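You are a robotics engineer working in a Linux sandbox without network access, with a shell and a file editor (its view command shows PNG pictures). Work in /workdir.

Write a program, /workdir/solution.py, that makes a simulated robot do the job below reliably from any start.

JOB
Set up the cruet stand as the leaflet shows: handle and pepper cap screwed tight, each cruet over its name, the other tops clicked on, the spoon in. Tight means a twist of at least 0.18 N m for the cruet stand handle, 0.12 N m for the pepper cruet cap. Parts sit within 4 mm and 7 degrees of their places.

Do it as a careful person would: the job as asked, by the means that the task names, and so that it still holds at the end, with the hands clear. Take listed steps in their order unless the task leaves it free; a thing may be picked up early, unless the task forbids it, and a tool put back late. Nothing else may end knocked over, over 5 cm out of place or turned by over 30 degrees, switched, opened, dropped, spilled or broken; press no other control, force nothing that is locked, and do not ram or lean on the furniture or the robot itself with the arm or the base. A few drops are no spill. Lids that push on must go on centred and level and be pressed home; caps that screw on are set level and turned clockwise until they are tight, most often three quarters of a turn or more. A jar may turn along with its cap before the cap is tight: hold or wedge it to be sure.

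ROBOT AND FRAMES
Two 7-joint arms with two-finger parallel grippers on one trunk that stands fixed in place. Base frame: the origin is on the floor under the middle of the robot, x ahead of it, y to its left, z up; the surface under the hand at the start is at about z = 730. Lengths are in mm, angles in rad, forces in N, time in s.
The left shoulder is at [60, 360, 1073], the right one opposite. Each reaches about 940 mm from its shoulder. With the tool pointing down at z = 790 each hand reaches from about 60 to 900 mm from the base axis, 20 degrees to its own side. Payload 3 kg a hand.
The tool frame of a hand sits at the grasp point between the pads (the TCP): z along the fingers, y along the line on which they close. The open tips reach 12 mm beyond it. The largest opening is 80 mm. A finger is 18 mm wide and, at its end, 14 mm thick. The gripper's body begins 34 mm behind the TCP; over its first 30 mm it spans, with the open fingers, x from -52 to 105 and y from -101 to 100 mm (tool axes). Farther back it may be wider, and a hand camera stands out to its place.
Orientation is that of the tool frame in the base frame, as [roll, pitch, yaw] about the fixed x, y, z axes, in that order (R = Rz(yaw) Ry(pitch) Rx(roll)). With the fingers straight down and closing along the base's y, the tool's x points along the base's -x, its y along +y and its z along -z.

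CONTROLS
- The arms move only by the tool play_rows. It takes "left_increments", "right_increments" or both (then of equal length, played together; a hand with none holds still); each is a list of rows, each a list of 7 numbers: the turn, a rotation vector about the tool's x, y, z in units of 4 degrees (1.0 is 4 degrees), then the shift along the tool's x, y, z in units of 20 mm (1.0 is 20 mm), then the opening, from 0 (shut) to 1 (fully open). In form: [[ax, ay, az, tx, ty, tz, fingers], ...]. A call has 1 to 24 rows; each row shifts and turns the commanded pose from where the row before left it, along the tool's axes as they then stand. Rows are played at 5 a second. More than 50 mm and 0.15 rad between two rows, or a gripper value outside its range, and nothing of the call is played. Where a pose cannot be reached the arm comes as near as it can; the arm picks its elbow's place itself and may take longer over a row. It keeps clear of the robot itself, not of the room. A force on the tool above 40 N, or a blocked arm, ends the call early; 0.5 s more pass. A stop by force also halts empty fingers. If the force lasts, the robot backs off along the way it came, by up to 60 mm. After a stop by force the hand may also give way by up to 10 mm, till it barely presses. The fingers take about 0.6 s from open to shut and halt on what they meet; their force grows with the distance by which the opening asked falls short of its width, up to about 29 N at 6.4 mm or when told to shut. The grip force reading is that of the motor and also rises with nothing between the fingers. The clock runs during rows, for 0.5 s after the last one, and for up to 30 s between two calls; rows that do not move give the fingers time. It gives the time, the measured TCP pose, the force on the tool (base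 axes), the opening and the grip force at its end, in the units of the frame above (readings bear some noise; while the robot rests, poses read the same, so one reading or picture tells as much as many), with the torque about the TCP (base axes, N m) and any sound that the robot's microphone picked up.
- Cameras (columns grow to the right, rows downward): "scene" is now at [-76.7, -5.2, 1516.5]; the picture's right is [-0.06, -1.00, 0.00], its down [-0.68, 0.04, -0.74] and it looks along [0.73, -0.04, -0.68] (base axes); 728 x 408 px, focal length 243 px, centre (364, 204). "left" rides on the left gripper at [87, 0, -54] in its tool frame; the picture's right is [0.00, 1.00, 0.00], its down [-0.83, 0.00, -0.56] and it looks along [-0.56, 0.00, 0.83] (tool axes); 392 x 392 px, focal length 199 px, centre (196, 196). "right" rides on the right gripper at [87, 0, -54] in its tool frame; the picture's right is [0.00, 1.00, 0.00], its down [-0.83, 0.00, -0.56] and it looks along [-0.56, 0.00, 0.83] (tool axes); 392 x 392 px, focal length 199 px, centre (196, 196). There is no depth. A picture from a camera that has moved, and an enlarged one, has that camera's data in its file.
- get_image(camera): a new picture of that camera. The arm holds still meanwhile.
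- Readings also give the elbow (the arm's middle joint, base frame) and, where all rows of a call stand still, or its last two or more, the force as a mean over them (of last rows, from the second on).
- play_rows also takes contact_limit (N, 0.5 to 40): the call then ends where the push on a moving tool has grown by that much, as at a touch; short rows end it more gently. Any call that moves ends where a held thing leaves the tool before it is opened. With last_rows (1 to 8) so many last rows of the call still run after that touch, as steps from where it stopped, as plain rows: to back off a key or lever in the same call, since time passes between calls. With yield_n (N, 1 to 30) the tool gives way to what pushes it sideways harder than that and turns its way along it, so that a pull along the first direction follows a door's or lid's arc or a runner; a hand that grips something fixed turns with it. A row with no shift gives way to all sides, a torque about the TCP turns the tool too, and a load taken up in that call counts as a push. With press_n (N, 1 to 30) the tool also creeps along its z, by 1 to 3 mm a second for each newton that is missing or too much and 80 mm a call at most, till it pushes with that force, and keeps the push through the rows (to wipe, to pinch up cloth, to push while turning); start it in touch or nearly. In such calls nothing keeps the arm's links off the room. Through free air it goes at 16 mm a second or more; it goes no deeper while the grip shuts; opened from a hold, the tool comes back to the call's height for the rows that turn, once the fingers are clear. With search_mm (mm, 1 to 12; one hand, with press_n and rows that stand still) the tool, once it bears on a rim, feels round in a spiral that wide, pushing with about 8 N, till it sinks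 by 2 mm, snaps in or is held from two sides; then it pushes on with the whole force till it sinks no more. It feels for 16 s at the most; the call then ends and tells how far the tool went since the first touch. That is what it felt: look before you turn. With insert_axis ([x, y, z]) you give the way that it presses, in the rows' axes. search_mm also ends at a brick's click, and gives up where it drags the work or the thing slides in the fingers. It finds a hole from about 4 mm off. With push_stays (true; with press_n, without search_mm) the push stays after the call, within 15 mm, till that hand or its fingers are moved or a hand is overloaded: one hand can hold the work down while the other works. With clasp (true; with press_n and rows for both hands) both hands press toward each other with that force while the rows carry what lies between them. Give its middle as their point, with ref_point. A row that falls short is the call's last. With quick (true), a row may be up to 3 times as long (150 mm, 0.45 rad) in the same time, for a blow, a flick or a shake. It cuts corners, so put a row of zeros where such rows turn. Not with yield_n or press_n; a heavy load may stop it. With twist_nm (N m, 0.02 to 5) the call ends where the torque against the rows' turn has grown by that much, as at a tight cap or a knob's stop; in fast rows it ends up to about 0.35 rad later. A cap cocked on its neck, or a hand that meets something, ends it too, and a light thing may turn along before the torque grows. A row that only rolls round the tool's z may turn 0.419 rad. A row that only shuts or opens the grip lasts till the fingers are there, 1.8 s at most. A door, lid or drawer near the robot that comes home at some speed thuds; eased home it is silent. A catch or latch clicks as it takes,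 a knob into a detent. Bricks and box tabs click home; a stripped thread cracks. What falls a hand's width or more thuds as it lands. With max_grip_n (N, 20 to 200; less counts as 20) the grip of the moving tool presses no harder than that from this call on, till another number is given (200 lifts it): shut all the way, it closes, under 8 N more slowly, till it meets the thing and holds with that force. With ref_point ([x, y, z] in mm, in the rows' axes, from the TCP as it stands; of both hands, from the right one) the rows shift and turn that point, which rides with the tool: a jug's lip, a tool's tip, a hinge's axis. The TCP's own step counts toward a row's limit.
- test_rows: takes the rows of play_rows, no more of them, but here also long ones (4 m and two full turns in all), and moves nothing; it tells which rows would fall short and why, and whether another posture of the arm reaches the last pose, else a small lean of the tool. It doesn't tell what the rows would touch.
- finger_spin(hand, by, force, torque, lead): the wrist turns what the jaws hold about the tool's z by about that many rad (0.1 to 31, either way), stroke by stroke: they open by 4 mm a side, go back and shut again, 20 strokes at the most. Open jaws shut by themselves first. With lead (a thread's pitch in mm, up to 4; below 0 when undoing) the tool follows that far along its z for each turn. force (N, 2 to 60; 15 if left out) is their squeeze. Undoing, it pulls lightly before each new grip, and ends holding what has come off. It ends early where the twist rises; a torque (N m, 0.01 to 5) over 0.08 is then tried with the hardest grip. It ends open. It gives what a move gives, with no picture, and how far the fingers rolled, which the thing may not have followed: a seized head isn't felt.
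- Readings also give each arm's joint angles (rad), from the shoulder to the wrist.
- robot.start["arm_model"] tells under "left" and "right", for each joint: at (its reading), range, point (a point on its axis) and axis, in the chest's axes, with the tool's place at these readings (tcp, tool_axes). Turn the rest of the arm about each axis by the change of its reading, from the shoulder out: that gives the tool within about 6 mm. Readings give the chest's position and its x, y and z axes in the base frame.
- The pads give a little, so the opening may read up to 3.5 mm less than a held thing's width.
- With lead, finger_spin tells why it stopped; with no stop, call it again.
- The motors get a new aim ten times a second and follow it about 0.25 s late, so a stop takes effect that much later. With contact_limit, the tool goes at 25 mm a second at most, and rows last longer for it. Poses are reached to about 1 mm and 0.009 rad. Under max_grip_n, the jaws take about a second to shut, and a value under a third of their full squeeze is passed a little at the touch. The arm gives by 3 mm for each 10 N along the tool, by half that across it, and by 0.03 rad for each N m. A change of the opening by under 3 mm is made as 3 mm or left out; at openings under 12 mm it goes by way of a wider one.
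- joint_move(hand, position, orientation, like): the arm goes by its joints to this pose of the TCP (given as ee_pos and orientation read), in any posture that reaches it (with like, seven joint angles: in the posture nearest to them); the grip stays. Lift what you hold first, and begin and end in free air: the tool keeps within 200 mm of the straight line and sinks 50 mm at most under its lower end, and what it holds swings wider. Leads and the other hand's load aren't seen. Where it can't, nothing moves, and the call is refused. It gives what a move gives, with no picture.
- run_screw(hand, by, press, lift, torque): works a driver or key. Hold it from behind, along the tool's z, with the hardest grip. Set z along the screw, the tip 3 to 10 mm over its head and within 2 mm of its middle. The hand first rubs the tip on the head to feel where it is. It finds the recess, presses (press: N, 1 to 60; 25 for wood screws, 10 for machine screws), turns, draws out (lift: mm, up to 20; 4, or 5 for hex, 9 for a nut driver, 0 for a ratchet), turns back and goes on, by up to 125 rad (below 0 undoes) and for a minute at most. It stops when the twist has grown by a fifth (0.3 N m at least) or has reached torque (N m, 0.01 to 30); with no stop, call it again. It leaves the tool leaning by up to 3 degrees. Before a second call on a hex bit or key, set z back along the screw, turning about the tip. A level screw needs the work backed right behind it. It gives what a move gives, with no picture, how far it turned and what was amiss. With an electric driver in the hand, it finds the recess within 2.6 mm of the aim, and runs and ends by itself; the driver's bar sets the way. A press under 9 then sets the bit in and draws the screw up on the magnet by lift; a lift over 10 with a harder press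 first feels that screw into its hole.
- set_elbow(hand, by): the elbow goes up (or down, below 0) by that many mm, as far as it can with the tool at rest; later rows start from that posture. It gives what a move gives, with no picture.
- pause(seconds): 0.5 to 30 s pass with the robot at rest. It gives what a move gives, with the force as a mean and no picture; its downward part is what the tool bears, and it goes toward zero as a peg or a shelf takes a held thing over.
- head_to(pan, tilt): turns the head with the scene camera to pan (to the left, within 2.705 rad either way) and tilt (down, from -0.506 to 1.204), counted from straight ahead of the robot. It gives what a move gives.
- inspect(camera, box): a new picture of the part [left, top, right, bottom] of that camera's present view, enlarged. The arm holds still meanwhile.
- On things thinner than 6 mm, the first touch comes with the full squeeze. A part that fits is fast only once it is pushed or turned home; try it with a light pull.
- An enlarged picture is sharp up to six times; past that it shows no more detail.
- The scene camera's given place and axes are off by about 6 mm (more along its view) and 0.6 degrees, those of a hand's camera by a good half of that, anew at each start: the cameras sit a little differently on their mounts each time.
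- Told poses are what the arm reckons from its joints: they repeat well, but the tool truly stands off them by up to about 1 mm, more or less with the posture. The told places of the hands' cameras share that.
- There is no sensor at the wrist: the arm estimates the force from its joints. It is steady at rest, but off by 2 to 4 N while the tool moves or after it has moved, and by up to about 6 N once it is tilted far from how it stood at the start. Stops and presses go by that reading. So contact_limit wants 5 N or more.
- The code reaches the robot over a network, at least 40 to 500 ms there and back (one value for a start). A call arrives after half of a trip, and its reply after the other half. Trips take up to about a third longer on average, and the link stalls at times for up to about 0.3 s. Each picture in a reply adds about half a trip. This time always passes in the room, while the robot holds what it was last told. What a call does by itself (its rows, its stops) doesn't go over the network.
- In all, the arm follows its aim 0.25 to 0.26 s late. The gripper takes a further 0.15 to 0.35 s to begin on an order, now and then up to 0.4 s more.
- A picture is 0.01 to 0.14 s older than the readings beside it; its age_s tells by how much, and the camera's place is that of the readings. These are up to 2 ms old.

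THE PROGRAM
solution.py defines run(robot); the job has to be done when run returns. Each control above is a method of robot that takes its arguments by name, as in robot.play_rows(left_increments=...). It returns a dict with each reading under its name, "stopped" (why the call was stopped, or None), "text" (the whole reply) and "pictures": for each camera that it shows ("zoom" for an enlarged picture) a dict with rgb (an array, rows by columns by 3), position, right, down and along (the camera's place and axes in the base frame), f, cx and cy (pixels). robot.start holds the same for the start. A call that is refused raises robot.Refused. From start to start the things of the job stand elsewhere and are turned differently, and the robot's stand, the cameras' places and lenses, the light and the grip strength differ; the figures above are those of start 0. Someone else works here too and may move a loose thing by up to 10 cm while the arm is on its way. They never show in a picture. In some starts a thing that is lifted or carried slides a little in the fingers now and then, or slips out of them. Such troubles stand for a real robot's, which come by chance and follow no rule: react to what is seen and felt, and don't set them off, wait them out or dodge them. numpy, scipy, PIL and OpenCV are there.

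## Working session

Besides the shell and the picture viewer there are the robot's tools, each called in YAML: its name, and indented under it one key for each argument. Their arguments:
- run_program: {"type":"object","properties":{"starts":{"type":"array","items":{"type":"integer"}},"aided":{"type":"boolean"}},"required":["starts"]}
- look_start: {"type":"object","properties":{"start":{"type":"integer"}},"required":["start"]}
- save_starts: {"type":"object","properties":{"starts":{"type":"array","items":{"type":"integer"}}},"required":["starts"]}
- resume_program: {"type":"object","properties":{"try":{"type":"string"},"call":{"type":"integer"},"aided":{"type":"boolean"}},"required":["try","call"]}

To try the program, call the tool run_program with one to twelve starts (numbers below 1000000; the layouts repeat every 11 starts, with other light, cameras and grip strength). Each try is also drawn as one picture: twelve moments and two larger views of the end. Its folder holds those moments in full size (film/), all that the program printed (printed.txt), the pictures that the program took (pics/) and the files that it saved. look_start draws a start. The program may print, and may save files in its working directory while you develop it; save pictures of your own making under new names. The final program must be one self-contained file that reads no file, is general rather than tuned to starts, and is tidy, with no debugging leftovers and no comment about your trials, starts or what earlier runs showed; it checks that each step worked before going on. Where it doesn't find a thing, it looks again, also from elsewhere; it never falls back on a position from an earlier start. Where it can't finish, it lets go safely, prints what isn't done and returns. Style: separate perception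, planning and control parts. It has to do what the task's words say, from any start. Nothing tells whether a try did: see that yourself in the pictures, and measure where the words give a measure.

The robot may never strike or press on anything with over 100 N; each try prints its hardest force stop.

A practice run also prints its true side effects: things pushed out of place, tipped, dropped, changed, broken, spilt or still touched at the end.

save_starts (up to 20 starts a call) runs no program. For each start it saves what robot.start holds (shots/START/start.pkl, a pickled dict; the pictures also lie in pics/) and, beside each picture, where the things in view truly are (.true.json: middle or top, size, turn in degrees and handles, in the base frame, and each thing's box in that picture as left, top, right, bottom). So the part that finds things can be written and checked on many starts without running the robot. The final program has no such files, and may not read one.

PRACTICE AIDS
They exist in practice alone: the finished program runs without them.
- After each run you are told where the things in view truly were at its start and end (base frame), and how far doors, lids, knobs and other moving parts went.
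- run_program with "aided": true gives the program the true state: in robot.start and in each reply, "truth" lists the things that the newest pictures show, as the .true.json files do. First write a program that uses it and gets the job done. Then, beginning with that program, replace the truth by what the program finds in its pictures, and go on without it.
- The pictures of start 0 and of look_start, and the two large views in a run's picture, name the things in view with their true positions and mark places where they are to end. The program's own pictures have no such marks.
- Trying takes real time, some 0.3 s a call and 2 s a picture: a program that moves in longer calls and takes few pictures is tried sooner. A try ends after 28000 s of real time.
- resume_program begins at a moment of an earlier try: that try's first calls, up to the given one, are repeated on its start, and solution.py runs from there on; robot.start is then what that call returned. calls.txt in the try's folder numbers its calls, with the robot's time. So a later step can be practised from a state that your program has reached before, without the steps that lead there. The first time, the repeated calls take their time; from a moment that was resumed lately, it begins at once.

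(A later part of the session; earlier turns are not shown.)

```bash
cd /workdir && cat src/c_perception.py
```

```text
# =============================================================================
# Perception
# =============================================================================

CREAM_LEVEL = np.array([215.0, 208.0, 190.0])
# How the hues look once the cream name disc reads CREAM_LEVEL: the mean and the spread of the
# logarithms of red over green and of green over blue.  Steel stands for all greys.
HUES = [(YELLOW, 0.18, 0.08, 1.20, 0.30), (YELLOW, 0.12, 0.08, 0.72, 0.13),
        (RED, 1.10, 0.35, 0.09, 0.09), (RED, 0.42, 0.15, 0.11, 0.07),
        (STEEL, 0.03, 0.06, 0.11, 0.085), (BLUE, -0.22, 0.15, -0.47, 0.18),
        (WOOD, 0.25, 0.06, 0.38, 0.06), (WOOD, 0.42, 0.09, 0.52, 0.09),
        (BAIZE, -0.37, 0.13, 0.28, 0.08)]


def colour_shares(rgb):
    """How well each pixel goes with each colour; greys are told apart by their brightness."""
    r, g, b = np.moveaxis(np.log(rgb + np.float32(12)), -1, 0)
    shares = np.zeros((CLEAR + 1,) + r.shape, np.float32)
    for colour, warm, warm_spread, yellow, yellow_spread in HUES:
        off = ((r - g - warm) / warm_spread) ** 2 + ((g - b - yellow) / yellow_spread) ** 2
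        shares[colour] += (1 + off / 6) ** -4
    shares /= shares.sum(0)
    light = (r + g + b) / 3
    shares[BLACK] = shares[STEEL] * np.interp(light, (2.75, 3.15, 4.6, 5.1), (0, 1, 1, 0))
    shares[[STEEL, CREAM]] = shares[STEEL] * np.interp(light, (3.7, 4.5), (0, 1))
    return np.moveaxis(shares, 0, -1)


def sample(image, pixels):
    flat = pixels.reshape(-1, pixels.shape[-2], 2).astype(np.float32) - 0.5
    found = cv2.remap(image, flat, None, cv2.INTER_LINEAR, borderMode=cv2.BORDER_REPLICATE)
    return found.reshape(pixels.shape[:-1] + image.shape[2:])


def told_pose(picture):
    axes = np.stack([picture["right"], picture["down"], picture["along"]], 1)
    return pose_of(Rotation.from_matrix(axes).as_matrix(), picture["position"])


class Camera:
    """A hand's camera: its told place on the tool, how far that is off, and its colour gains."""

    def __init__(self, picture, tool):
        self.mount = inverse(tool) @ told_pose(picture)
        self.f, self.size = picture["f"], len(picture["rgb"])
        self.error, self.gain = np.eye(4), np.ones(3, np.float32)


Edges = namedtuple("Edges", "point normal offset weight length")


class View:
    """One picture of a hand's camera."""

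    def __init__(self, camera, picture, tool, opening, load=None):
        self.camera, self.tool, self.riders = camera, tool, gripper_bodies(tool, opening)
        if load:
            self.riders.append(Body(load.shape, tool @ load.pose))
        self.told, self.f = told_pose(picture), picture["f"]
        self.centre = np.array([picture["cx"], picture["cy"]])
        self.rgb = cv2.GaussianBlur(np.asarray(picture["rgb"], np.float32), None, 0.7)
        self.size, self.shares, self.masks = np.array(self.rgb.shape[1::-1]), None, {}

    @property
    def pose(self):
        return self.told @ self.camera.error

    def project(self, points):
        """The pixels of points, and how many pixels a millimetre takes there."""
        local = carry(inverse(self.pose), points)
        scale = self.f / np.maximum(local[..., 2:], 1)
        return local[..., :2] * scale + self.centre, scale[..., 0]

    def shows(self, points, border=3):
        pixels, _ = self.project(points)
        return ((pixels > border) & (pixels < self.size - border)).all(-1)

    def meets(self, body, rays, limit, margin):
        eye = carry(inverse(body.pose), self.pose[:3, 3])
        return body.shape.blocks(eye, rays @ body.pose[:3, :3], limit, margin)

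    def colour_map(self, bodies):
        """The colours' shares, all zero beyond the picture and where known things are."""
        if self.shares is None:
            self.shares = (colour_shares(self.rgb * self.camera.gain) * 255).astype(np.uint8)
            self.shares[..., CLEAR] = 255
        cells = np.stack(np.meshgrid(*(np.arange(2, n, 4) for n in self.size)), -1)
        rays = unit(np.dstack([(cells - self.centre) / self.f, np.ones(cells.shape[:2])]))
        rays, free = rays.reshape(-1, 3) @ self.pose[:3, :3].T, True
        for body in self.riders + bodies:
            key = body.shape, body.pose.tobytes()
            if key not in self.masks:
                self.masks[key] = self.meets(body, rays, np.inf, 1.0)
            free = free & ~self.masks[key]
        free = cv2.resize(free.reshape(cells.shape[:2]).astype(np.uint8), tuple(self.size))
        return np.pad(self.shares * free[..., None], ((1, 1), (1, 1), (0, 0)))

    def visible_outline(self, body, bodies):
        lines = body.shape.outline(carry(inverse(body.pose), self.pose[:3, 3]), body.pose[2, :3])
        points = carry(body.pose, lines.point)
        rays = points - self.pose[:3, 3]
        seen = self.shows(points)
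        for other in [rider for rider in self.riders if rider.shape is not body.shape] + bodies:
            seen &= ~self.meets(other, unit(rays), np.linalg.norm(rays, axis=1) - 2.5, 0.7)
        return selected(lines, seen)

    def edges(self, lines, pose, reach):
        """For each outline point, the best edge in the picture within a reach of it."""
        points, normals = carry(pose, lines.point), lines.outward @ pose[:3, :3].T
        pixels, scale = self.project(points)
        across = (self.project(points + normals)[0] - pixels)[:, None]
        pixel = 1 / scale[:, None]
        step = np.maximum(reach / 12, 0.35 * pixel)
        offsets = step * np.arange(-13, 14)
        fine, wide = np.maximum(step, 0.8 * pixel), np.maximum(step + 1.7 * pixel, 0.7)
        inner, before, after, outer = sample(self.rgb, pixels[:, None] + across * np.stack(
            [offsets + side for side in (-wide, -fine, fine, wide)])[..., None]) * self.camera.gain
        slope = np.linalg.norm(after - before, axis=-1)
        contrast = np.linalg.norm(outer - inner, axis=-1) / (30 + (outer + inner).mean(-1) / 2)
        rows = np.arange(len(points))
        within, without = colour_shares(np.stack([inner, outer]))[:, rows, :, lines.inside].swapaxes(0, 1)
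        plain = lines.inside[:, None] == CLEAR
        agreement = np.where(plain, 0.8, 0.1 + 0.3 * within + 0.6 * np.maximum(within - without, 0))
        merit = (agreement * contrast ** 2 / (contrast ** 2 + 0.15 ** 2))[:, 1:-1]
        merit *= (slope[:, 1:-1] >= slope[:, :-2]) & (slope[:, 1:-1] > slope[:, 2:])
        best = (merit * np.exp(-(offsets[:, 1:-1] / (reach + pixel)) ** 2)).argmax(1)
        a, b, c = (slope[rows, best + k] for k in range(3))
        peak = np.clip((a - c) / (2 * (a + c - 2 * b) - 1e-6), -0.5, 0.5)
        return Edges(points, normals, step[:, 0] * (best - 12 + peak), merit[rows, best],
                     lines.length * np.where(plain[:, 0], 0.35, 1))

    def noise(self, point):
        """How far an edge near a point may lie off for the picture's own reasons."""
        return 0.15 + (0.5 + 0.0012 * self.f) / self.project(point)[1]


def twist_rows(edges, about):
    """How edges move along their normals for a shift (mm) and a turn (degrees) about a point."""
    return np.hstack([edges.normal, np.radians(np.cross(edges.point - about, edges.normal))])


def twisted(twist, about):
    size = np.linalg.norm(twist[3:])
    return shift(twist[:3]) @ turn(twist[3:] / (size + 1e-12), size, about)


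def trust(edges, residual, tolerance):
    return edges.weight * edges.length / (1 + (residual / tolerance) ** 2) ** 2


Fit = namedtuple("Fit", "pose support seen")
LOOSE = (20, 20, 20, 25, 25, 25)
LEVEL = (20, 20, 1e-3, 1e-4, 1e-4, 25)
IN_HAND, SEATED = (2, 0.7, 2, 0.7, 3, 0.7), (0.6, 0.6, 0.3, 0.5, 0.5, 0.5)
FAR, NEAR = (6, 4, 2.5, 1.5, 1), (2.5, 1.5, 1)
NOTHING = Fit(None, 0, 0)
LEAST_SUPPORT, STAND_SUPPORT = 0.2, 0.3
FLOORS = np.array([0, 6, 12, 17])


def fit(body, views, bodies, spread=LOOSE, reaches=FAR, axes=np.eye(3), about=None):
    """Moves a body till its outline lies on the pictures' edges.

    `spread` tells how far it may shift along and turn about the given axes.  The result's
    support is the part of the visible outline that has an edge; `seen` is that outline's length.
    """
    shape, pose = body
    about = carry(pose, shape.centre) if about is None else about
    prior = np.zeros((8, 7))
    prior[:6, :6] = np.kron(np.eye(2), axes.T) / np.reshape(spread, (6, 1))
    prior[6, 6] = 1 / shape.vagueness
    prior[7, 3:6] = pose[:3, 2] * 10 * shape.is_round
    state, support, seen = np.zeros(7), 0, 0
    for reach in reaches:
        found = [(view, view.visible_outline(Body(shape, pose), bodies)) for view in views
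                 if view.shows(about, -shape.radius * view.project(about)[1])]
        found = [(view.edges(lines, pose, reach), view.noise(about))
                 for view, lines in found if len(lines.point)]
        if not found:
            return Fit(body.pose, 0, 0)
        edges = joined([edges for edges, _ in found])
        noise = np.concatenate([np.full(len(e.point), noise) for e, noise in found])
        rows = np.hstack([twist_rows(edges, about + state[:3]), np.ones((len(noise), 1))])
        change = np.append(np.zeros(6), state[6])
        for _ in range(5):
            weight = trust(edges, edges.offset - rows @ change, 0.6 * reach + noise) / noise ** 2 / 10
            known = np.append(state[:6], 0)
            change = np.linalg.solve(rows.T * weight @ rows + prior.T @ prior,
                                     rows.T * weight @ edges.offset - prior.T @ prior @ known)
        pose = twisted(change[:6], about + state[:3]) @ pose
        state, seen = known + change, edges.length.sum()
        support = trust(edges, edges.offset - rows @ change, 3 * noise).sum() / seen
    return Fit(pose, support, seen)


def rough_places(part, views, bodies, region, floors, count):
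    """The poses at rest within a region that match the pictures' colours best."""
    shape, grain, maps = part.shape, part.grain, [view.colour_map(bodies) for view in views]

    def read(k, pixels, moves, colour):
        """The shares of a colour and whether they are known, for each move of the pixels."""
        column, row = (np.clip(np.add.outer(*(np.clip(v[..., i], -9e3, 9e3).astype(np.int16)
                                              for v in (moves + 1, pixels + 0.5))),
                               0, maps[k].shape[1 - i] - 1) for i in (0, 1))
        index = (row.astype(np.int32) * maps[k].shape[1] + column) * (CLEAR + 1)
        return maps[k].take(index + np.int32(colour)), maps[k].take(index + CLEAR) > 0

    def scores(group, turns):
        middle, gain, looks = group.mean(0), 0, np.zeros((len(group), len(turns)))
        for k, view in enumerate(views):
            if view.shows(middle, -shape.radius * view.project(middle)[1]):
                toward = unit(view.pose[:3, 3] - middle)
                points, outward, colours = map(
                    np.array, zip(*(shape.rough_outline(toward @ r, r[2]) for r in turns)))
                (inside, known_in), (outside, known_out) = (read(k, view.project(
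                    middle + (points + side * grain * outward - part.anchor) @ turns.swapaxes(1, 2)
                )[0], view.project(group)[0] - view.project(middle)[0], colours)
                    for side in (-1.6, 2.2))
                known = known_in & known_out
                gain += (known * (inside.astype(np.int16) - outside)).mean(-1) / 255
                looks += known.mean(-1)
        return gain / (looks + 0.5)

    grid = np.stack(np.meshgrid(*(np.arange(a, b, 2.0 * grain) for a, b in zip(*region)), [0]), -1)
    found = []
    for tilt in part.tilts:
        steps = 1 if shape.is_round and tilt % 180 == 0 else int(np.clip(1.6 * shape.radius, 24, 96))
        turns = (turn(UP, np.arange(steps) * 360 / steps) @ turn(X, tilt))[:, :3, :3]
        height = -((shape.points - part.anchor) @ turns[0, 2]).min()
        anchors = np.concatenate([grid.reshape(-1, 3) + (floor + height) * UP for floor in floors])
        if grain == 1:
            votes, looks = np.sum([read(k, np.zeros(2), view.project(anchors)[0], part.colour)
                                   for k, view in enumerate(views)], 0)
            votes = votes / 255 / (looks + 0.3)
            anchors = anchors[np.argsort(-votes)[:min((votes > 0.35).sum(), 8000)]]
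        cells = anchors[:, :2] // (40 * np.sqrt(grain)) @ (1, 1000)
        for cell in np.unique(cells):
            group = anchors[cells == cell]
            table = scores(group, turns)
            i, j = np.unravel_index(np.argsort(-table, None)[:40], table.shape)
            found += zip(table[i, j], pose_of(turns[j], group[i] - turns[j] @ part.anchor))
    kept = []
    for score, pose in sorted(found, key=lambda entry: -entry[0]):
        if len(kept) == count or score < max([0.02] + [0.5 * best for best, _ in kept]):
            break
        if all(apart(shape, pose, other) > 10 * grain for _, other in kept):
            kept.append((score, pose))
    return [pose for _, pose in kept]


def apart(shape, a, b):
    """How far the ends of a shape's axis lie from each other in two poses."""
    ends = [(0, 0, 0), 2 * shape.centre * UP]
    return np.linalg.norm(carry(a, ends) - carry(b, ends), axis=1).max()


def gap(body, bodies):
    """The least distance from a body to the others; below zero where it reaches into them."""
    points = carry(body.pose, body.shape.points)
    return min((shape.distance(carry(inverse(pose), points)).min() for shape, pose in bodies),
               default=np.inf)


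def fit_resting(part, pose, views, bodies, board, reaches=FAR):
    """Fits a part as it usually rests on the ground, or freely if that explains clearly more."""
    shape, ground = part.shape, [Body(BOARD, board), Body(TABLE, board)]
    free = fit(Body(shape, pose), views, bodies, LOOSE, reaches)
    fits = [free._replace(support=free.support * 0.8 - 0.01 * abs(
        gap(Body(shape, free.pose), bodies + ground)))]
    for start in (free.pose, pose):
        axis, centre = start[:3, 2], carry(start, shape.centre)
        tilt = min(part.tilts, key=lambda usual: abs(usual - angle_between(axis, UP)))
        level = turn(UP, heading(np.cross(UP, axis) if tilt % 180 else start[:3, 0])) @ turn(X, tilt)
        level = placed(level, centre - carry(level, shape.centre))
        level[2, 3] += floor_under(centre, board) - carry(level, shape.points)[:, 2].min()
        rest = fit(Body(shape, level), views, bodies, LEVEL, reaches[1:])
        if gap(Body(shape, rest.pose), bodies + ground) > -2:
            fits.append(rest._replace(support=rest.support * (1 if tilt == part.tilts[0] else 0.9)))
            if rest.support > fits[0].support:
                break
    return max(fits, key=merit)


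def floor_under(point, board, margin=0):
    """The height of the board's or the table's top at a point."""
    on_board = (np.abs(carry(inverse(board), point)[:2]) < BOARD.solids[0].half[:2] - margin).all()
    return board[2, 3] + BOARD_THICKNESS * on_board


def merit(found):
    return found.support * found.seen ** 0.3


def balance(camera, view, base):
    """Sets a camera's colour gains from the cream name disc."""
    _, i, j = NAMES["mustard cruet"]
    ring = Turned.spun([12, PLATE], np.arange(40) * np.pi / 20) + (i * PITCH, j * PITCH, 0)
    camera.gain = (CREAM_LEVEL / np.percentile(
        sample(view.rgb, view.project(carry(base, ring))[0]), 65, 0)).astype(np.float32)


def calibrate(camera, views, base):
    """Fits a camera's mount and the base's pose to pictures of the names from several sides.

    Gives the base's pose, and whether all the pictures agree with it.
    """
    prior = np.diag(1 / np.array([50, 50, 6, 1e-4, 1e-4, 20, 4, 4, 4, 0.5, 0.5, 0.5]) ** 2)
    camera.error, state = np.eye(4), np.zeros(12)
    for reach in (12, 8, 5, 3, 2, 1.5, 1):
        found, rows = [], []
        for view in views:
            lines = view.visible_outline(Body(BASE, base), [])
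            found.append(view.edges(selected(lines, lines.inside != STEEL), base, reach))
            rows.append(np.hstack([twist_rows(found[-1], base[:3, 3]), -twist_rows(
                found[-1], view.pose[:3, 3]) @ np.kron(np.eye(2), view.pose[:3, :3])]))
        edges, rows, change = joined(found), np.vstack(rows), np.zeros(12)
        for _ in range(4):
            weight = trust(edges, edges.offset - rows @ change, reach + 0.5) / 2
            change = np.linalg.solve(rows.T * weight @ rows + prior,
                                     rows.T * weight @ edges.offset - prior @ state)
        base = twisted(change[:6], base[:3, 3]) @ base
        camera.error, state = camera.error @ twisted(change[6:], np.zeros(3)), state + change
    fits = [fit(Body(BASE, base), [view], [], LEVEL, FAR) for view in views]
    return base, all(apart(BASE, one.pose, base) < 3 and one.support > 0.3 for one in fits)


def find_large(name, views, bodies, region, floor):
    """The best fit of the base, the board or the leaflet, which all stand level."""
    part = PARTS[name]
    return max((fit(Body(part.shape, pose), views, bodies, LEVEL, (20, 10) * (part.grain > 1) + FAR)
                for pose in rough_places(part, views, bodies, region, [floor], 3)),
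               key=merit, default=NOTHING)


def square(centre, reach):
    return centre[:2] - reach, centre[:2] + reach


Held = namedtuple("Held", "name hand grip width")       # grip: the part's pose in the tool frame


class Scene:
    """What is known of where the things are."""

    def __init__(self):
        self.parts, self.poses, self.held = dict(PARTS), {}, None
        self.on_stand, self.supports = ["base"], {}

    def body(self, name):
        return Body(self.parts[name].shape, self.poses[name])

    def centre(self, name):
        return carry(self.poses[name], self.parts[name].shape.centre)

    def load(self, hand):
        """What a hand holds, in its tool frame."""
        held = self.held
        return Body(self.parts[held.name].shape, held.grip) if held and held.hand == hand else None

    def loose(self):
        return [name for name in self.poses if self.parts[name].host and name not in self.on_stand]

    def fixed(self, *shapes):
        return [Body(shape, self.poses["board"]) for shape in shapes if "board" in self.poses]

    def things(self, *without):
        """Everything that rests on the board or the table."""
        without += ("board", self.held and self.held.name)
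        return self.fixed(HOLDERS) + [self.body(name) for name in self.poses if name not in without]

    def obstacles(self, *without):
        return self.things(*without) + self.fixed(BOARD, TABLE)

    def seat(self, name):
        part = self.parts[name]
        return self.poses[part.host] @ part.seat

    def mount(self, name, pose):
        self.poses[name] = pose
        self.on_stand.append(name)

    def move_stand(self, pose):
        change = pose @ inverse(self.poses["base"])
        self.poses.update({name: change @ self.poses[name] for name in self.on_stand})

    def refit_board(self, views):
        board = self.poses["board"]
        self.poses["board"] = fit(assembled(board, self.fixed(BOARD, HOLDERS)), views, [], LEVEL).pose

    def track_stand(self, views):
        """Fits the stand near its last place, and tells whether it is there."""
        stand = assembled(self.poses["base"], map(self.body, self.on_stand))
        found = fit(stand, views, self.things(*self.on_stand), LEVEL)
        if found.support > STAND_SUPPORT:
            self.move_stand(found.pose)
        return found.support > STAND_SUPPORT

    def find_stand(self, views):
        """Searches round the stand's last place for it."""
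        base = self.poses["base"]
        stand, bodies = assembled(base, map(self.body, self.on_stand)), self.things(*self.on_stand)
        part = PARTS["base"]._replace(shape=stand.shape, grain=2)
        starts = rough_places(part, views, bodies, square(base[:3, 3], 180), [base[2, 3]], 4)
        found = max((fit(Body(stand.shape, pose), views, bodies, LEVEL, (10,) + FAR)
                     for pose in [base, *starts]), key=merit)
        if found.support > STAND_SUPPORT:
            self.move_stand(found.pose)
        return found.support > STAND_SUPPORT

    def find(self, name, views, region, leaning=False):
        """Searches a region for a loose part, and tells whether it is there."""
        part, board, bodies = self.parts[name], self.poses["board"], self.things(name)
        searched = part._replace(tilts=part.tilts + (30, 60, 110) * leaning)
        starts = rough_places(searched, views, bodies, region, board[2, 3] + FLOORS, 5)
        if name in self.poses:
            starts.append(self.poses[name])
        found = max((fit_resting(part, pose, views, bodies, board) for pose in starts),
                    key=merit, default=NOTHING)
        if found.support > LEAST_SUPPORT:
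            self.poses[name], self.supports[name] = found.pose, found.support
        return found.support > LEAST_SUPPORT

    def still_there(self, name, views):
        """Whether a loose part shows as well as it did, unless the pictures hardly show its place."""
        found = fit(self.body(name), views, self.things(name), LEVEL, NEAR)
        return (found.seen < 5 * self.parts[name].shape.radius
                or found.support > 0.6 * self.supports.get(name, 0.4))

    def refit(self, name, views):
        """Refines a loose part's pose, and tells whether the last picture still shows it there."""
        part, bodies = self.parts[name], self.things(name)
        last = fit(self.body(name), views[-1:], bodies, LEVEL)
        if (last.support < max(LEAST_SUPPORT, 0.5 * self.supports.get(name, 0))
                or apart(part.shape, last.pose, self.poses[name]) > 6):
            return False
        self.poses[name] = fit_resting(part, last.pose, views, bodies, self.poses["board"]).pose
        return True

    def track_host(self, name, views):
        """Fits the stand and then a part of it, which has some play; tells whether it is there."""
        if not (self.track_stand(views[-1:]) and self.track_stand(views)):
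            return False
        if name != "base":
            self.poses[name] = fit(self.body(name), views, self.things(name), SEATED, NEAR).pose
        return True

    def refit_held(self, view):
        """Fits the held part to a picture, as far as it can slide between the pads."""
        name, tool = self.held.name, view.tool
        self.poses[name] = tool @ self.held.grip
        found = fit(self.body(name), [view], [], IN_HAND, FAR, tool[:3, :3], tool[:3, 3])
        if found.support > LEAST_SUPPORT:
            self.poses[name] = found.pose
            self.held = self.held._replace(grip=inverse(tool) @ found.pose)
        return found
```

```bash
cd /workdir && cat src/d_planning.py
```

```text
# =============================================================================
# Planning
# =============================================================================

HANDS = {"left": 1, "right": -1}
AMPLE, TIGHT = 12.0, 2.5    # gaps between the robot and other things: plenty, and the least
PLAY = 5.0                  # gap between an open finger and the thing that it takes or leaves
RUN_UP = 50.0               # the open hand comes and goes this far along its fingers
SPOT_DROP = 3.0             # a thing may be let go this far above the board
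ARM_RADII = np.array([50, 55, 62, 62, 58, 58, 62])


class Kinematics:
    """The postures of one arm, in closed form for a row of angles of its last joint."""

    UPPER, FORE, BEND, OFFSET, HAND = 316.0, 384.0, 82.5, 88.0, 207.0

    def __init__(self, start, hand):
        model = start["arm_model"][hand]
        self.shoulder = np.add(start["chest position"], model["point"][0])
        self.limits = np.array(model["range"])
        self.signs = np.where((np.arange(7) % 2 == 0) & (hand == "left"), -1, 1)

    def room(self, joints):
        return np.minimum(joints - self.limits[:, 0], self.limits[:, 1] - joints).min(-1)

    def postures(self, tools, count):
        """Joint angles, room to the joints' limits, wrist, elbow and wrist axis of each."""
        def inner(a, b):
            return dot(a, b)[..., None]

        def swing(a, b, axis):
            return np.arctan2(inner(np.cross(a, b), axis), inner(a, b))

        x, y, z, tcp = (tools[:, None, :3, i] for i in range(4))
        q7 = np.linspace(*self.limits[6], count + 2)[None, 1:-1, None] * self.signs[6]
        side = np.sin(q7) * y - np.cos(q7) * x
        wrist = tcp - self.HAND * z - self.OFFSET * side - self.shoulder
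        upper, fore = np.hypot(self.UPPER, self.BEND), np.hypot(self.FORE, self.BEND)
        stretch = (inner(wrist, wrist) - upper ** 2 - fore ** 2) / (2 * upper * fore)
        q4 = (np.arccos(np.clip(stretch, -1, 1)) + np.arctan2(self.BEND, self.UPPER)
              + np.arctan2(self.BEND, self.FORE))
        along = self.FORE + self.UPPER * np.cos(q4) + self.BEND * np.sin(q4)
        across = self.BEND * np.cos(q4) - self.UPPER * np.sin(q4) - self.BEND
        cosine = along / np.hypot(inner(wrist, z), inner(wrist, side))
        wrist_axis, found = np.cross(side, z), []
        for flip in (1, -1):
            q6 = np.arctan2(inner(wrist, side), inner(wrist, z))
            q6 = (q6 + flip * np.arccos(np.clip(cosine, -1, 1)) + 1.5) % (2 * np.pi) - 1.5
            forearm = np.cos(q6) * z + np.sin(q6) * side
            normal = (wrist - along * forearm) / across
            elbow_axis = np.cross(forearm, normal)
            arm = np.cos(q4) * forearm - np.sin(q4) * normal
            q1, q2 = np.arctan2(arm[..., 1:2], arm[..., :1]), np.arccos(np.clip(arm[..., 2:], -1, 1))
            elbow = self.UPPER * arm + self.BEND * np.cross(elbow_axis, arm)
            for q1, q2 in ((q1, q2), (q1 - np.pi * np.sign(q1), -q2)):
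                q3 = swing(np.concatenate([-np.sin(q1), np.cos(q1), 0 * q1], -1), elbow_axis, arm)
                q5 = swing(elbow_axis, wrist_axis, forearm)
                joints = np.concatenate([q1, q2, q3, q4, q5, q6, q7 + 0 * q1], -1) * self.signs
                room = np.minimum(self.room(joints), q4[..., 0] - 0.55)
                found.append((joints, np.where(np.maximum(stretch, cosine)[..., 0] < 1, room, -1),
                              wrist + self.shoulder, elbow + self.shoulder, wrist_axis))
        return [np.concatenate(field, 1) for field in zip(*found)]

    def best(self, tools, near=None, count=36):
        """The easiest posture for each tool pose: its joints, its room and balls round the arm."""
        tools = np.reshape(tools, (-1, 4, 4))
        joints, room, wrist, elbow, axis = self.postures(tools, count)
        strain = (np.abs(joints) @ [0.2, 0, 0.2, 0, 0.08, 0, 0] - 3 * np.minimum(room, 0.4)
                  - elbow[..., 2] / 500 + 20 * (room < 0.05))
        if near is not None:
            strain += 0.3 * np.abs(joints - near).sum(-1)
        pick = np.arange(len(tools)), strain.argmin(1)
        wrist, elbow, axis = wrist[pick], elbow[pick], axis[pick]
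        balls = np.stack([*(tools[:, :3, 3] - back * tools[:, :3, 2] for back in (195, 245)),
                          wrist + 30 * axis, wrist - 30 * axis,
                          *(wrist + (elbow - wrist) * part for part in (0.2, 0.4, 0.7))], 1)
        return joints[pick], room[pick], balls

    def keeps_posture(self, joints, start, end):
        """Whether the joints can go smoothly along a straight way, and have room at its end."""
        for choices, room in zip(*self.postures(subdivide([start, end], 40, 8), 72)[:2]):
            steps = np.where(room > 0.05, np.abs(choices - joints).max(-1), np.inf)
            if steps.min() > 0.6:
                return False
            joints = choices[(steps - 0.5 * np.minimum(room, 0.4)).argmin()]
        return self.room(joints) > min(0.25, self.best(end)[1][0] - 0.05)


def gripper_points():
    """Points on the shut gripper, the side to which each opens, and the extra room it needs."""
    palm, finger = (np.concatenate([carry(s.place, s.surface(spacing)) for s in shape.solids])
                    for shape, spacing in ((PALM, 15), (FINGER, 6)))
    palm, finger = palm[PALM.distance(palm) > -1], finger[FINGER.distance(finger) > -1]
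    side = np.repeat([0, 1, -1], [len(palm), len(finger), len(finger)])
    return np.vstack([palm, finger, finger * (1, -1, 1)]), side, 4.0 * (side == 0)


HAND_POINTS, HAND_SIDES, HAND_SLACK = gripper_points()


def least_gaps(points, slack, bodies):
    """For each row of points, the least gap to the bodies; the flat ground may come nearer."""
    flat = np.float32(points).reshape(-1, 3)
    slack, columns = np.broadcast_to(slack, points.shape[:-1]).ravel(), flat.T.copy()
    gaps, reach = np.full(len(flat), AMPLE), slack.max() + AMPLE
    low, high = columns.min(1), columns.max(1)
    for shape, pose in bodies:
        corners = carry(pose, shape.corners)
        start, end = corners.min(0) - reach, corners.max(0) + reach
        if (start < high).all() and (end > low).all():
            near = np.flatnonzero((columns[2] < end[2]) & (columns[1] > start[1]) & (
                columns[1] < end[1]) & (columns[0] > start[0]) & (columns[0] < end[0]))
            found = shape.distance(carry(inverse(pose), flat[near])) - slack[near]
            gaps[near] = np.minimum(gaps[near], found + 1.5 * (shape in (BOARD, TABLE)))
    return gaps.reshape(points.shape[:-1]).min(-1)


def hand_gaps(tools, openings, bodies):
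    """The least gap between the gripper and the bodies, for each tool pose."""
    halves, gaps = np.broadcast_to(openings, len(tools)) / 2, np.empty(len(tools))
    for i in range(0, len(tools), 200):
        batch = slice(i, i + 200)
        points = HAND_POINTS + np.multiply.outer(np.outer(halves[batch], HAND_SIDES), Y)
        gaps[batch] = least_gaps(carry(tools[batch], points), HAND_SLACK, bodies)
    return gaps


Grasps = namedtuple("Grasps", "tool width cost")        # the tool's pose in the part's frame
Station = namedtuple("Station", "pose lift")            # a part at rest, and its way up from there
Access = namedtuple("Access", "cost tool joints")       # for each grasp and side, at a station
Move = namedtuple("Move", "name hand width source target station")
STRAIGHT_UP = np.outer([20, 50, 90], UP)


def grasps_of(part):
    """The ways to hold a part between the pads with nothing else of the gripper touching it."""
    found = []
    for low, high, radius in part.bands:
        line = np.outer(np.arange(low, high, 0.25), UP)
        spots = [(0, 3), (0, 7)] + [(0, 9), (4, 8), (-4, 8)] * (high - low < 25)
        heights = np.linspace(low, high, 2 * max(1, round((high - low) / 16)) + 1)[1::2]
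        for height, lean, roll, (across, along) in product(heights, range(0, 170, 10), (0, 180), spots):
            tool = shift(0, 0, height) @ pointing(0, lean, roll) @ shift(-across, 0, -along)
            on_pad = carry(inverse(tool), line)
            touch = 0.25 * ((np.abs(on_pad[:, 0]) < 8.5) & (np.abs(on_pad[:, 2] - 3) < 8.5)).sum()
            if touch >= 4.5:
                found.append((tool, 2 * radius, 5 / touch + 0.04 * np.hypot(across, along - 3)
                              + 0.6 * (roll == 0) + abs(height - part.shape.centre[2] - 10) / 150))
    for roll, along in product((0, 180), (3, 7)) if part.length else ():
        found.append((shift(0, 0, part.length / 2) @ turn(X, 90) @ turn(Y, 90) @ turn(UP, roll)
                      @ shift(0, 0, -along), part.length, 1.5))
    grasps = Grasps(*map(np.array, zip(*found)))
    itself = [Body(part.shape, turn(UP, -part.spins[0]))]
    fitting = hand_gaps(grasps.tool, grasps.width + 2, itself) > 0.3
    for back in (0, 8, 16, 30):
        fitting &= hand_gaps(drawn_back(grasps.tool, back), grasps.width + 2 * PLAY, itself) > 2
    return selected(grasps, fitting)


def seat_station(part, host, post):
    """A part's seat on its host; the way up leads away from the stand's post, under the handle."""
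    pose = host @ part.seat
    away = (pose[:3, 3] - post) * (1, 1, 0)
    aside = 30 * unit(away) * (np.linalg.norm(away) > 10)
    return Station(pose, np.array([part.depth / 2 * UP, (part.depth + 6) * UP, *(
        aside + (part.depth + rise) * UP for rise in (16, 50, 90, 130))]))


def carried_along(part, tool, old, new):
    """The tool pose for the same grasp once a part is known to be at a new pose."""
    spin, period = heading((inverse(new) @ old)[:3, 0]), part.spins[1] - part.spins[0]
    if period >= 90:
        spin = period * round(spin / period)
    return new @ turn(UP, spin) @ inverse(old) @ tool


def looking_at(camera, point, attitude, distance, aim=(0, -0.18)):
    """The tool pose that shows a point at a distance, at a place in the picture (focal lengths)."""
    mount = attitude @ camera.mount
    return placed(attitude, point - distance * mount[:3, :3] @ unit([*aim, 1]) - mount[:3, 3])


def calibration_poses(camera, side, point):
    views = [(-20, 30, 180, 260), (-85, 40, 180, 270), (15, 55, 180, 270),
             (0, 35, 180, 340, (0.6, -0.3)), (0, 35, 180, 340, (-0.6, -0.3)), (-30, 5, 180, 260),
             (-70, 10, 0, 300), (0, 0, 0, 300)]
    return [looking_at(camera, point, pointing(side * azimuth, lean, roll), *rest)
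            for azimuth, lean, roll, *rest in views]


def overview_poses(camera, point):
    """Pairs of tool poses that show a point from above, the closest first."""
    for lean, distance in ((32, 330), (42, 360), (50, 420), (20, 360)):
        for middle in (0, 0.25, -0.25):
            yield [looking_at(camera, point, pointing(0, lean, 180), distance, (middle + aside, -0.18))
                   for aside in (-0.25, 0.25)]


def staging(hand, tool):
    """A pose high up and near the robot, where an arm may change its posture."""
    x, y, z = tool[:3, 3]
    return placed(tool, (min(x, 570), HANDS[hand] * max(HANDS[hand] * y, -30), max(z, TABLE_HEIGHT + 370)))


class Planner:
    """Chooses hands, grasps, put-down spots, viewpoints and the ways between them."""

    def __init__(self, start):
        self.arms = {hand: Kinematics(start, hand) for hand in HANDS}
        self.known_grasps, self.shunned = {}, []

    def grasps(self, part):
        if part.shape not in self.known_grasps:
            self.known_grasps[part.shape] = grasps_of(part)
        return self.known_grasps[part.shape]

    def strain(self, hand, tools, bodies):
        """An arm's cost and joints at tool poses; no cost is higher than out of reach or blocked."""
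        joints, room, balls = self.arms[hand].best(tools, count=12)
        gaps = least_gaps(balls, ARM_RADII, bodies)
        cost = 4 * np.maximum(0.4 - room, 0) + 0.05 * (AMPLE - gaps)
        for other, tool in self.shunned:
            alike = np.linalg.norm((tools - tool)[:, :3] * (1, 1, 1, 0.02), axis=(1, 2)) < 0.6
            cost += 3 * alike * (other == hand)
        return np.where((room > 0.1) & (gaps > TIGHT), cost, np.inf), joints

    def access(self, part, grasps, station, bodies, wanted=True):
        """How well each hand can take a part from a station, or leave it there, with each grasp."""
        tools = station.pose @ turn(UP, part.spins) @ grasps.tool[:, None]
        count, tools = tools.shape[:2], tools.reshape(-1, 4, 4)
        widths = np.repeat(grasps.width, count[1])
        gaps = np.where(np.repeat(wanted & (grasps.width > 0), count[1]) & (tools[:, 2, 2] < 0.3)
                        & (np.abs(tools[:, 2, 1]) < 0.75), AMPLE, 0)
        itself = [Body(part.shape, station.pose)]
        stages = [(back, 0 * UP, []) for back in (0, 15, 32)]
        stages += [(RUN_UP, rise * UP, itself) for rise in (0, 40, 85)]
        stages += [(0, offset, []) for offset in station.lift]
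        for back, offset, more in stages:
            live = np.flatnonzero(gaps > TIGHT)
            gaps[live] = np.minimum(gaps[live], hand_gaps(
                shift(offset) @ drawn_back(tools[live], back), widths[live] + 2 * PLAY, bodies + more))
        live, found = np.flatnonzero(gaps > TIGHT), {}
        for hand in HANDS:
            cost, joints = np.full(len(tools), np.inf), np.zeros((len(tools), 7))
            if len(live):
                strain, joints[live] = self.strain(hand, tools[live], bodies)
                above, _ = self.strain(hand, raised(drawn_back(tools[live], RUN_UP), 100), [])
                cost[live] = (6 / gaps[live] + 3 * np.abs(tools[live, 2, 1]) + 0.5 * tools[live, 2, 2]
                              + strain + above / 2)
            found[hand] = Access(*(a.reshape(count + a.shape[1:]) for a in (cost, tools, joints)))
        return found

    @staticmethod
    def link(name, grasps, source, target, station):
        """The cheapest move with one hand and one grasp between two stations, if there is any."""
        least, move = np.inf, None
        for hand in source:
            a, b = source[hand], target[hand]
            costs = (grasps.cost[:, None, None] + a.cost[:, :, None] + b.cost[:, None]
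                     + 0.2 * np.linalg.norm(a.joints[:, :, None] - b.joints[:, None], axis=-1))
            i, j, k = np.unravel_index(costs.argmin(), costs.shape)
            if costs[i, j, k] < least:
                least = costs[i, j, k]
                move = Move(name, hand, grasps.width[i], a.tool[i, j], b.tool[i, k], station)
        return move

    @staticmethod
    def spots(part, board, bodies, liking):
        """Stations on free parts of the board; `liking` scores places."""
        places = carry(board, [(x, y, BOARD_THICKNESS) for x in range(-110, 111, 10)
                               for y in range(-320, 321, 10)])
        room = np.min([shape.distance(carry(inverse(pose), places + 8 * UP))
                       for shape, pose in bodies if shape not in (BOARD, TABLE)], 0)
        for tilt in part.tilts:
            needed = 12 + (part.shape.radius if tilt else np.hypot(*part.shape.points.T[:2]).max())
            score = np.where(room > needed, np.minimum(room - needed, 50) + liking(places), -np.inf)
            for _ in range(3 if tilt else 6):
                place = places[score.argmax()]
                if not np.isfinite(score.max()):
                    break
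                score[np.linalg.norm(places - place, axis=1) < 50] = -np.inf
                for azimuth in range(0, 360, 90 if tilt % 180 else 360):
                    pose = turn(UP, azimuth) @ turn(X, tilt) @ shift(-part.shape.centre)
                    depth = carry(pose, part.shape.points)[:, 2].min()
                    yield Station(shift(place + (SPOT_DROP - depth) * UP) @ pose, STRAIGHT_UP)

    def departure(self, name, scene, bodies):
        """The grasps for a part, and the hands' access to it where it is now."""
        part, pose, held = scene.parts[name], scene.poses[name], scene.held
        grasps = self.grasps(part)
        if held:
            tool = turn(UP, -part.spins[0]) @ inverse(held.grip)
            grasps = joined([grasps, Grasps(tool[None], [held.width], [0])])
            cost = np.append(np.full(len(grasps.cost) - 1, np.inf), 0)[:, None]
            tools = np.tile(pose @ inverse(held.grip), (len(cost), 1, 1, 1))
            joints = self.arms[held.hand].best(tools[0])[0]
            return grasps, {held.hand: Access(cost, tools, joints[None])}
        others = [body for body in bodies if body.shape not in (BOARD, TABLE, HOLDERS, LEAFLET)]
        rest = gap(Body(part.shape, pose), others)
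        free = all(gap(Body(part.shape, raised(pose, rise)), others) > min(rest, 0) - 1.5
                   for rise in (5, 12, 25))
        return grasps, self.access(part, grasps, Station(pose, STRAIGHT_UP), bodies, free)

    def transfer(self, name, scene, stations, ignored=()):
        """The next move that takes a part to one of the stations, at once or by way of a spot."""
        part, bodies = scene.parts[name], scene.obstacles(name, *ignored)
        grasps, source = self.departure(name, scene, bodies)
        usable = np.any([np.isfinite(access.cost).any(1) for access in source.values()], 0)
        if not usable.any():
            return None
        for station in stations:
            move = self.link(name, grasps, source, self.access(part, grasps, station, bodies, usable),
                             station)
            if move:
                return move
        target = self.access(part, grasps, stations[0], bodies)
        if not any(np.isfinite(access.cost).any() for access in target.values()):
            return None
        for spot in self.spots(part, scene.poses["board"], bodies,
                               lambda places: -np.abs(places[:, 1]) / 8 - places[:, 0] / 12):
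            move = self.link(name, grasps, source, self.access(part, grasps, spot, bodies, usable), spot)
            rest = Station(raised(spot.pose, -SPOT_DROP), spot.lift)
            if move and self.link(name, grasps, self.access(part, grasps, rest, bodies), target, None):
                return move
        return None

    def clearing(self, name, scene, *places):
        """A move that takes a part to a spot away from some places."""
        def liking(spots):
            distances = np.linalg.norm(spots[:, None] - np.array(places), axis=-1).min(1)
            return np.minimum(distances, 190) - np.abs(spots[:, 1]) / 10 - spots[:, 0] / 4

        spots = list(self.spots(scene.parts[name], scene.poses["board"], scene.obstacles(name), liking))
        return self.transfer(name, scene, spots) if spots else None

    def next_move(self, name, scene, stations):
        """A move toward the stations, or else one that clears the way for it."""
        move = self.transfer(name, scene, stations)
        places = scene.centre(name), stations[0].pose[:3, 3]
        if move or scene.held:
            return move or self.clearing(name, scene, places[1])
        distances = {other: np.linalg.norm(scene.centre(other) - places, axis=1).min()
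                     for other in scene.loose() if other != name}
        near = [other for other in sorted(distances, key=distances.get) if distances[other] < 170]
        for count in range(1, len(near) + 1):
            if self.transfer(name, scene, stations, near[:count]):
                return next(filter(None, (self.clearing(other, scene, *places)
                                          for other in near[count - 1::-1])), None)
        return None

    def hemmed_in(self, scene):
        """The loose parts that will be hard to get at once the stand is built up to their turn."""
        future = copy(scene)
        future.poses = {name: pose for name, pose in scene.poses.items() if name != "pepper cap"}
        for name in [name for name in ORDER if name in future.loose()]:
            grasps, source = self.departure(name, future, future.obstacles(name))
            if min((grasps.cost[:, None] + access.cost).min() for access in source.values()) > 5:
                yield name
            if scene.parts[name].host in future.poses:
                future.poses[name] = future.seat(name)

    def gaps_along(self, hand, tools, opening, bodies, load=None):
        """The least gap that arm, gripper and load leave to the bodies at each of the tool poses."""
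        balls = self.arms[hand].best(tools, count=12)[2]
        gaps = np.minimum(hand_gaps(tools, opening, bodies), least_gaps(balls, ARM_RADII, bodies))
        if load:
            gaps = np.minimum(gaps, least_gaps(
                carry(tools @ load.pose, load.shape.points[::5]), 0, bodies))
        return gaps

    def crossings(self, hand, start, end, opening, bodies, load):
        """Ways up, across and down between two tool poses that keep clear, the lowest first."""
        low = min(start[2, 3], end[2, 3])
        for height in np.arange(low, max(low, TABLE_HEIGHT + 370) + 60, 30):
            way = [raised(pose, max(height - pose[2, 3], 0)) for pose in (start, end)]
            if self.gaps_along(hand, subdivide(way[:1] + way, 20, 8), opening, bodies, load).min() > 9:
                yield way + [end]

    def workable(self, hand, tools, opening, bodies):
        """Which of the tool poses an arm reaches with plenty of room."""
        tools = np.array(tools)
        return np.isfinite(self.strain(hand, tools, bodies)[0]) & (hand_gaps(tools, opening, bodies) > 9)
```

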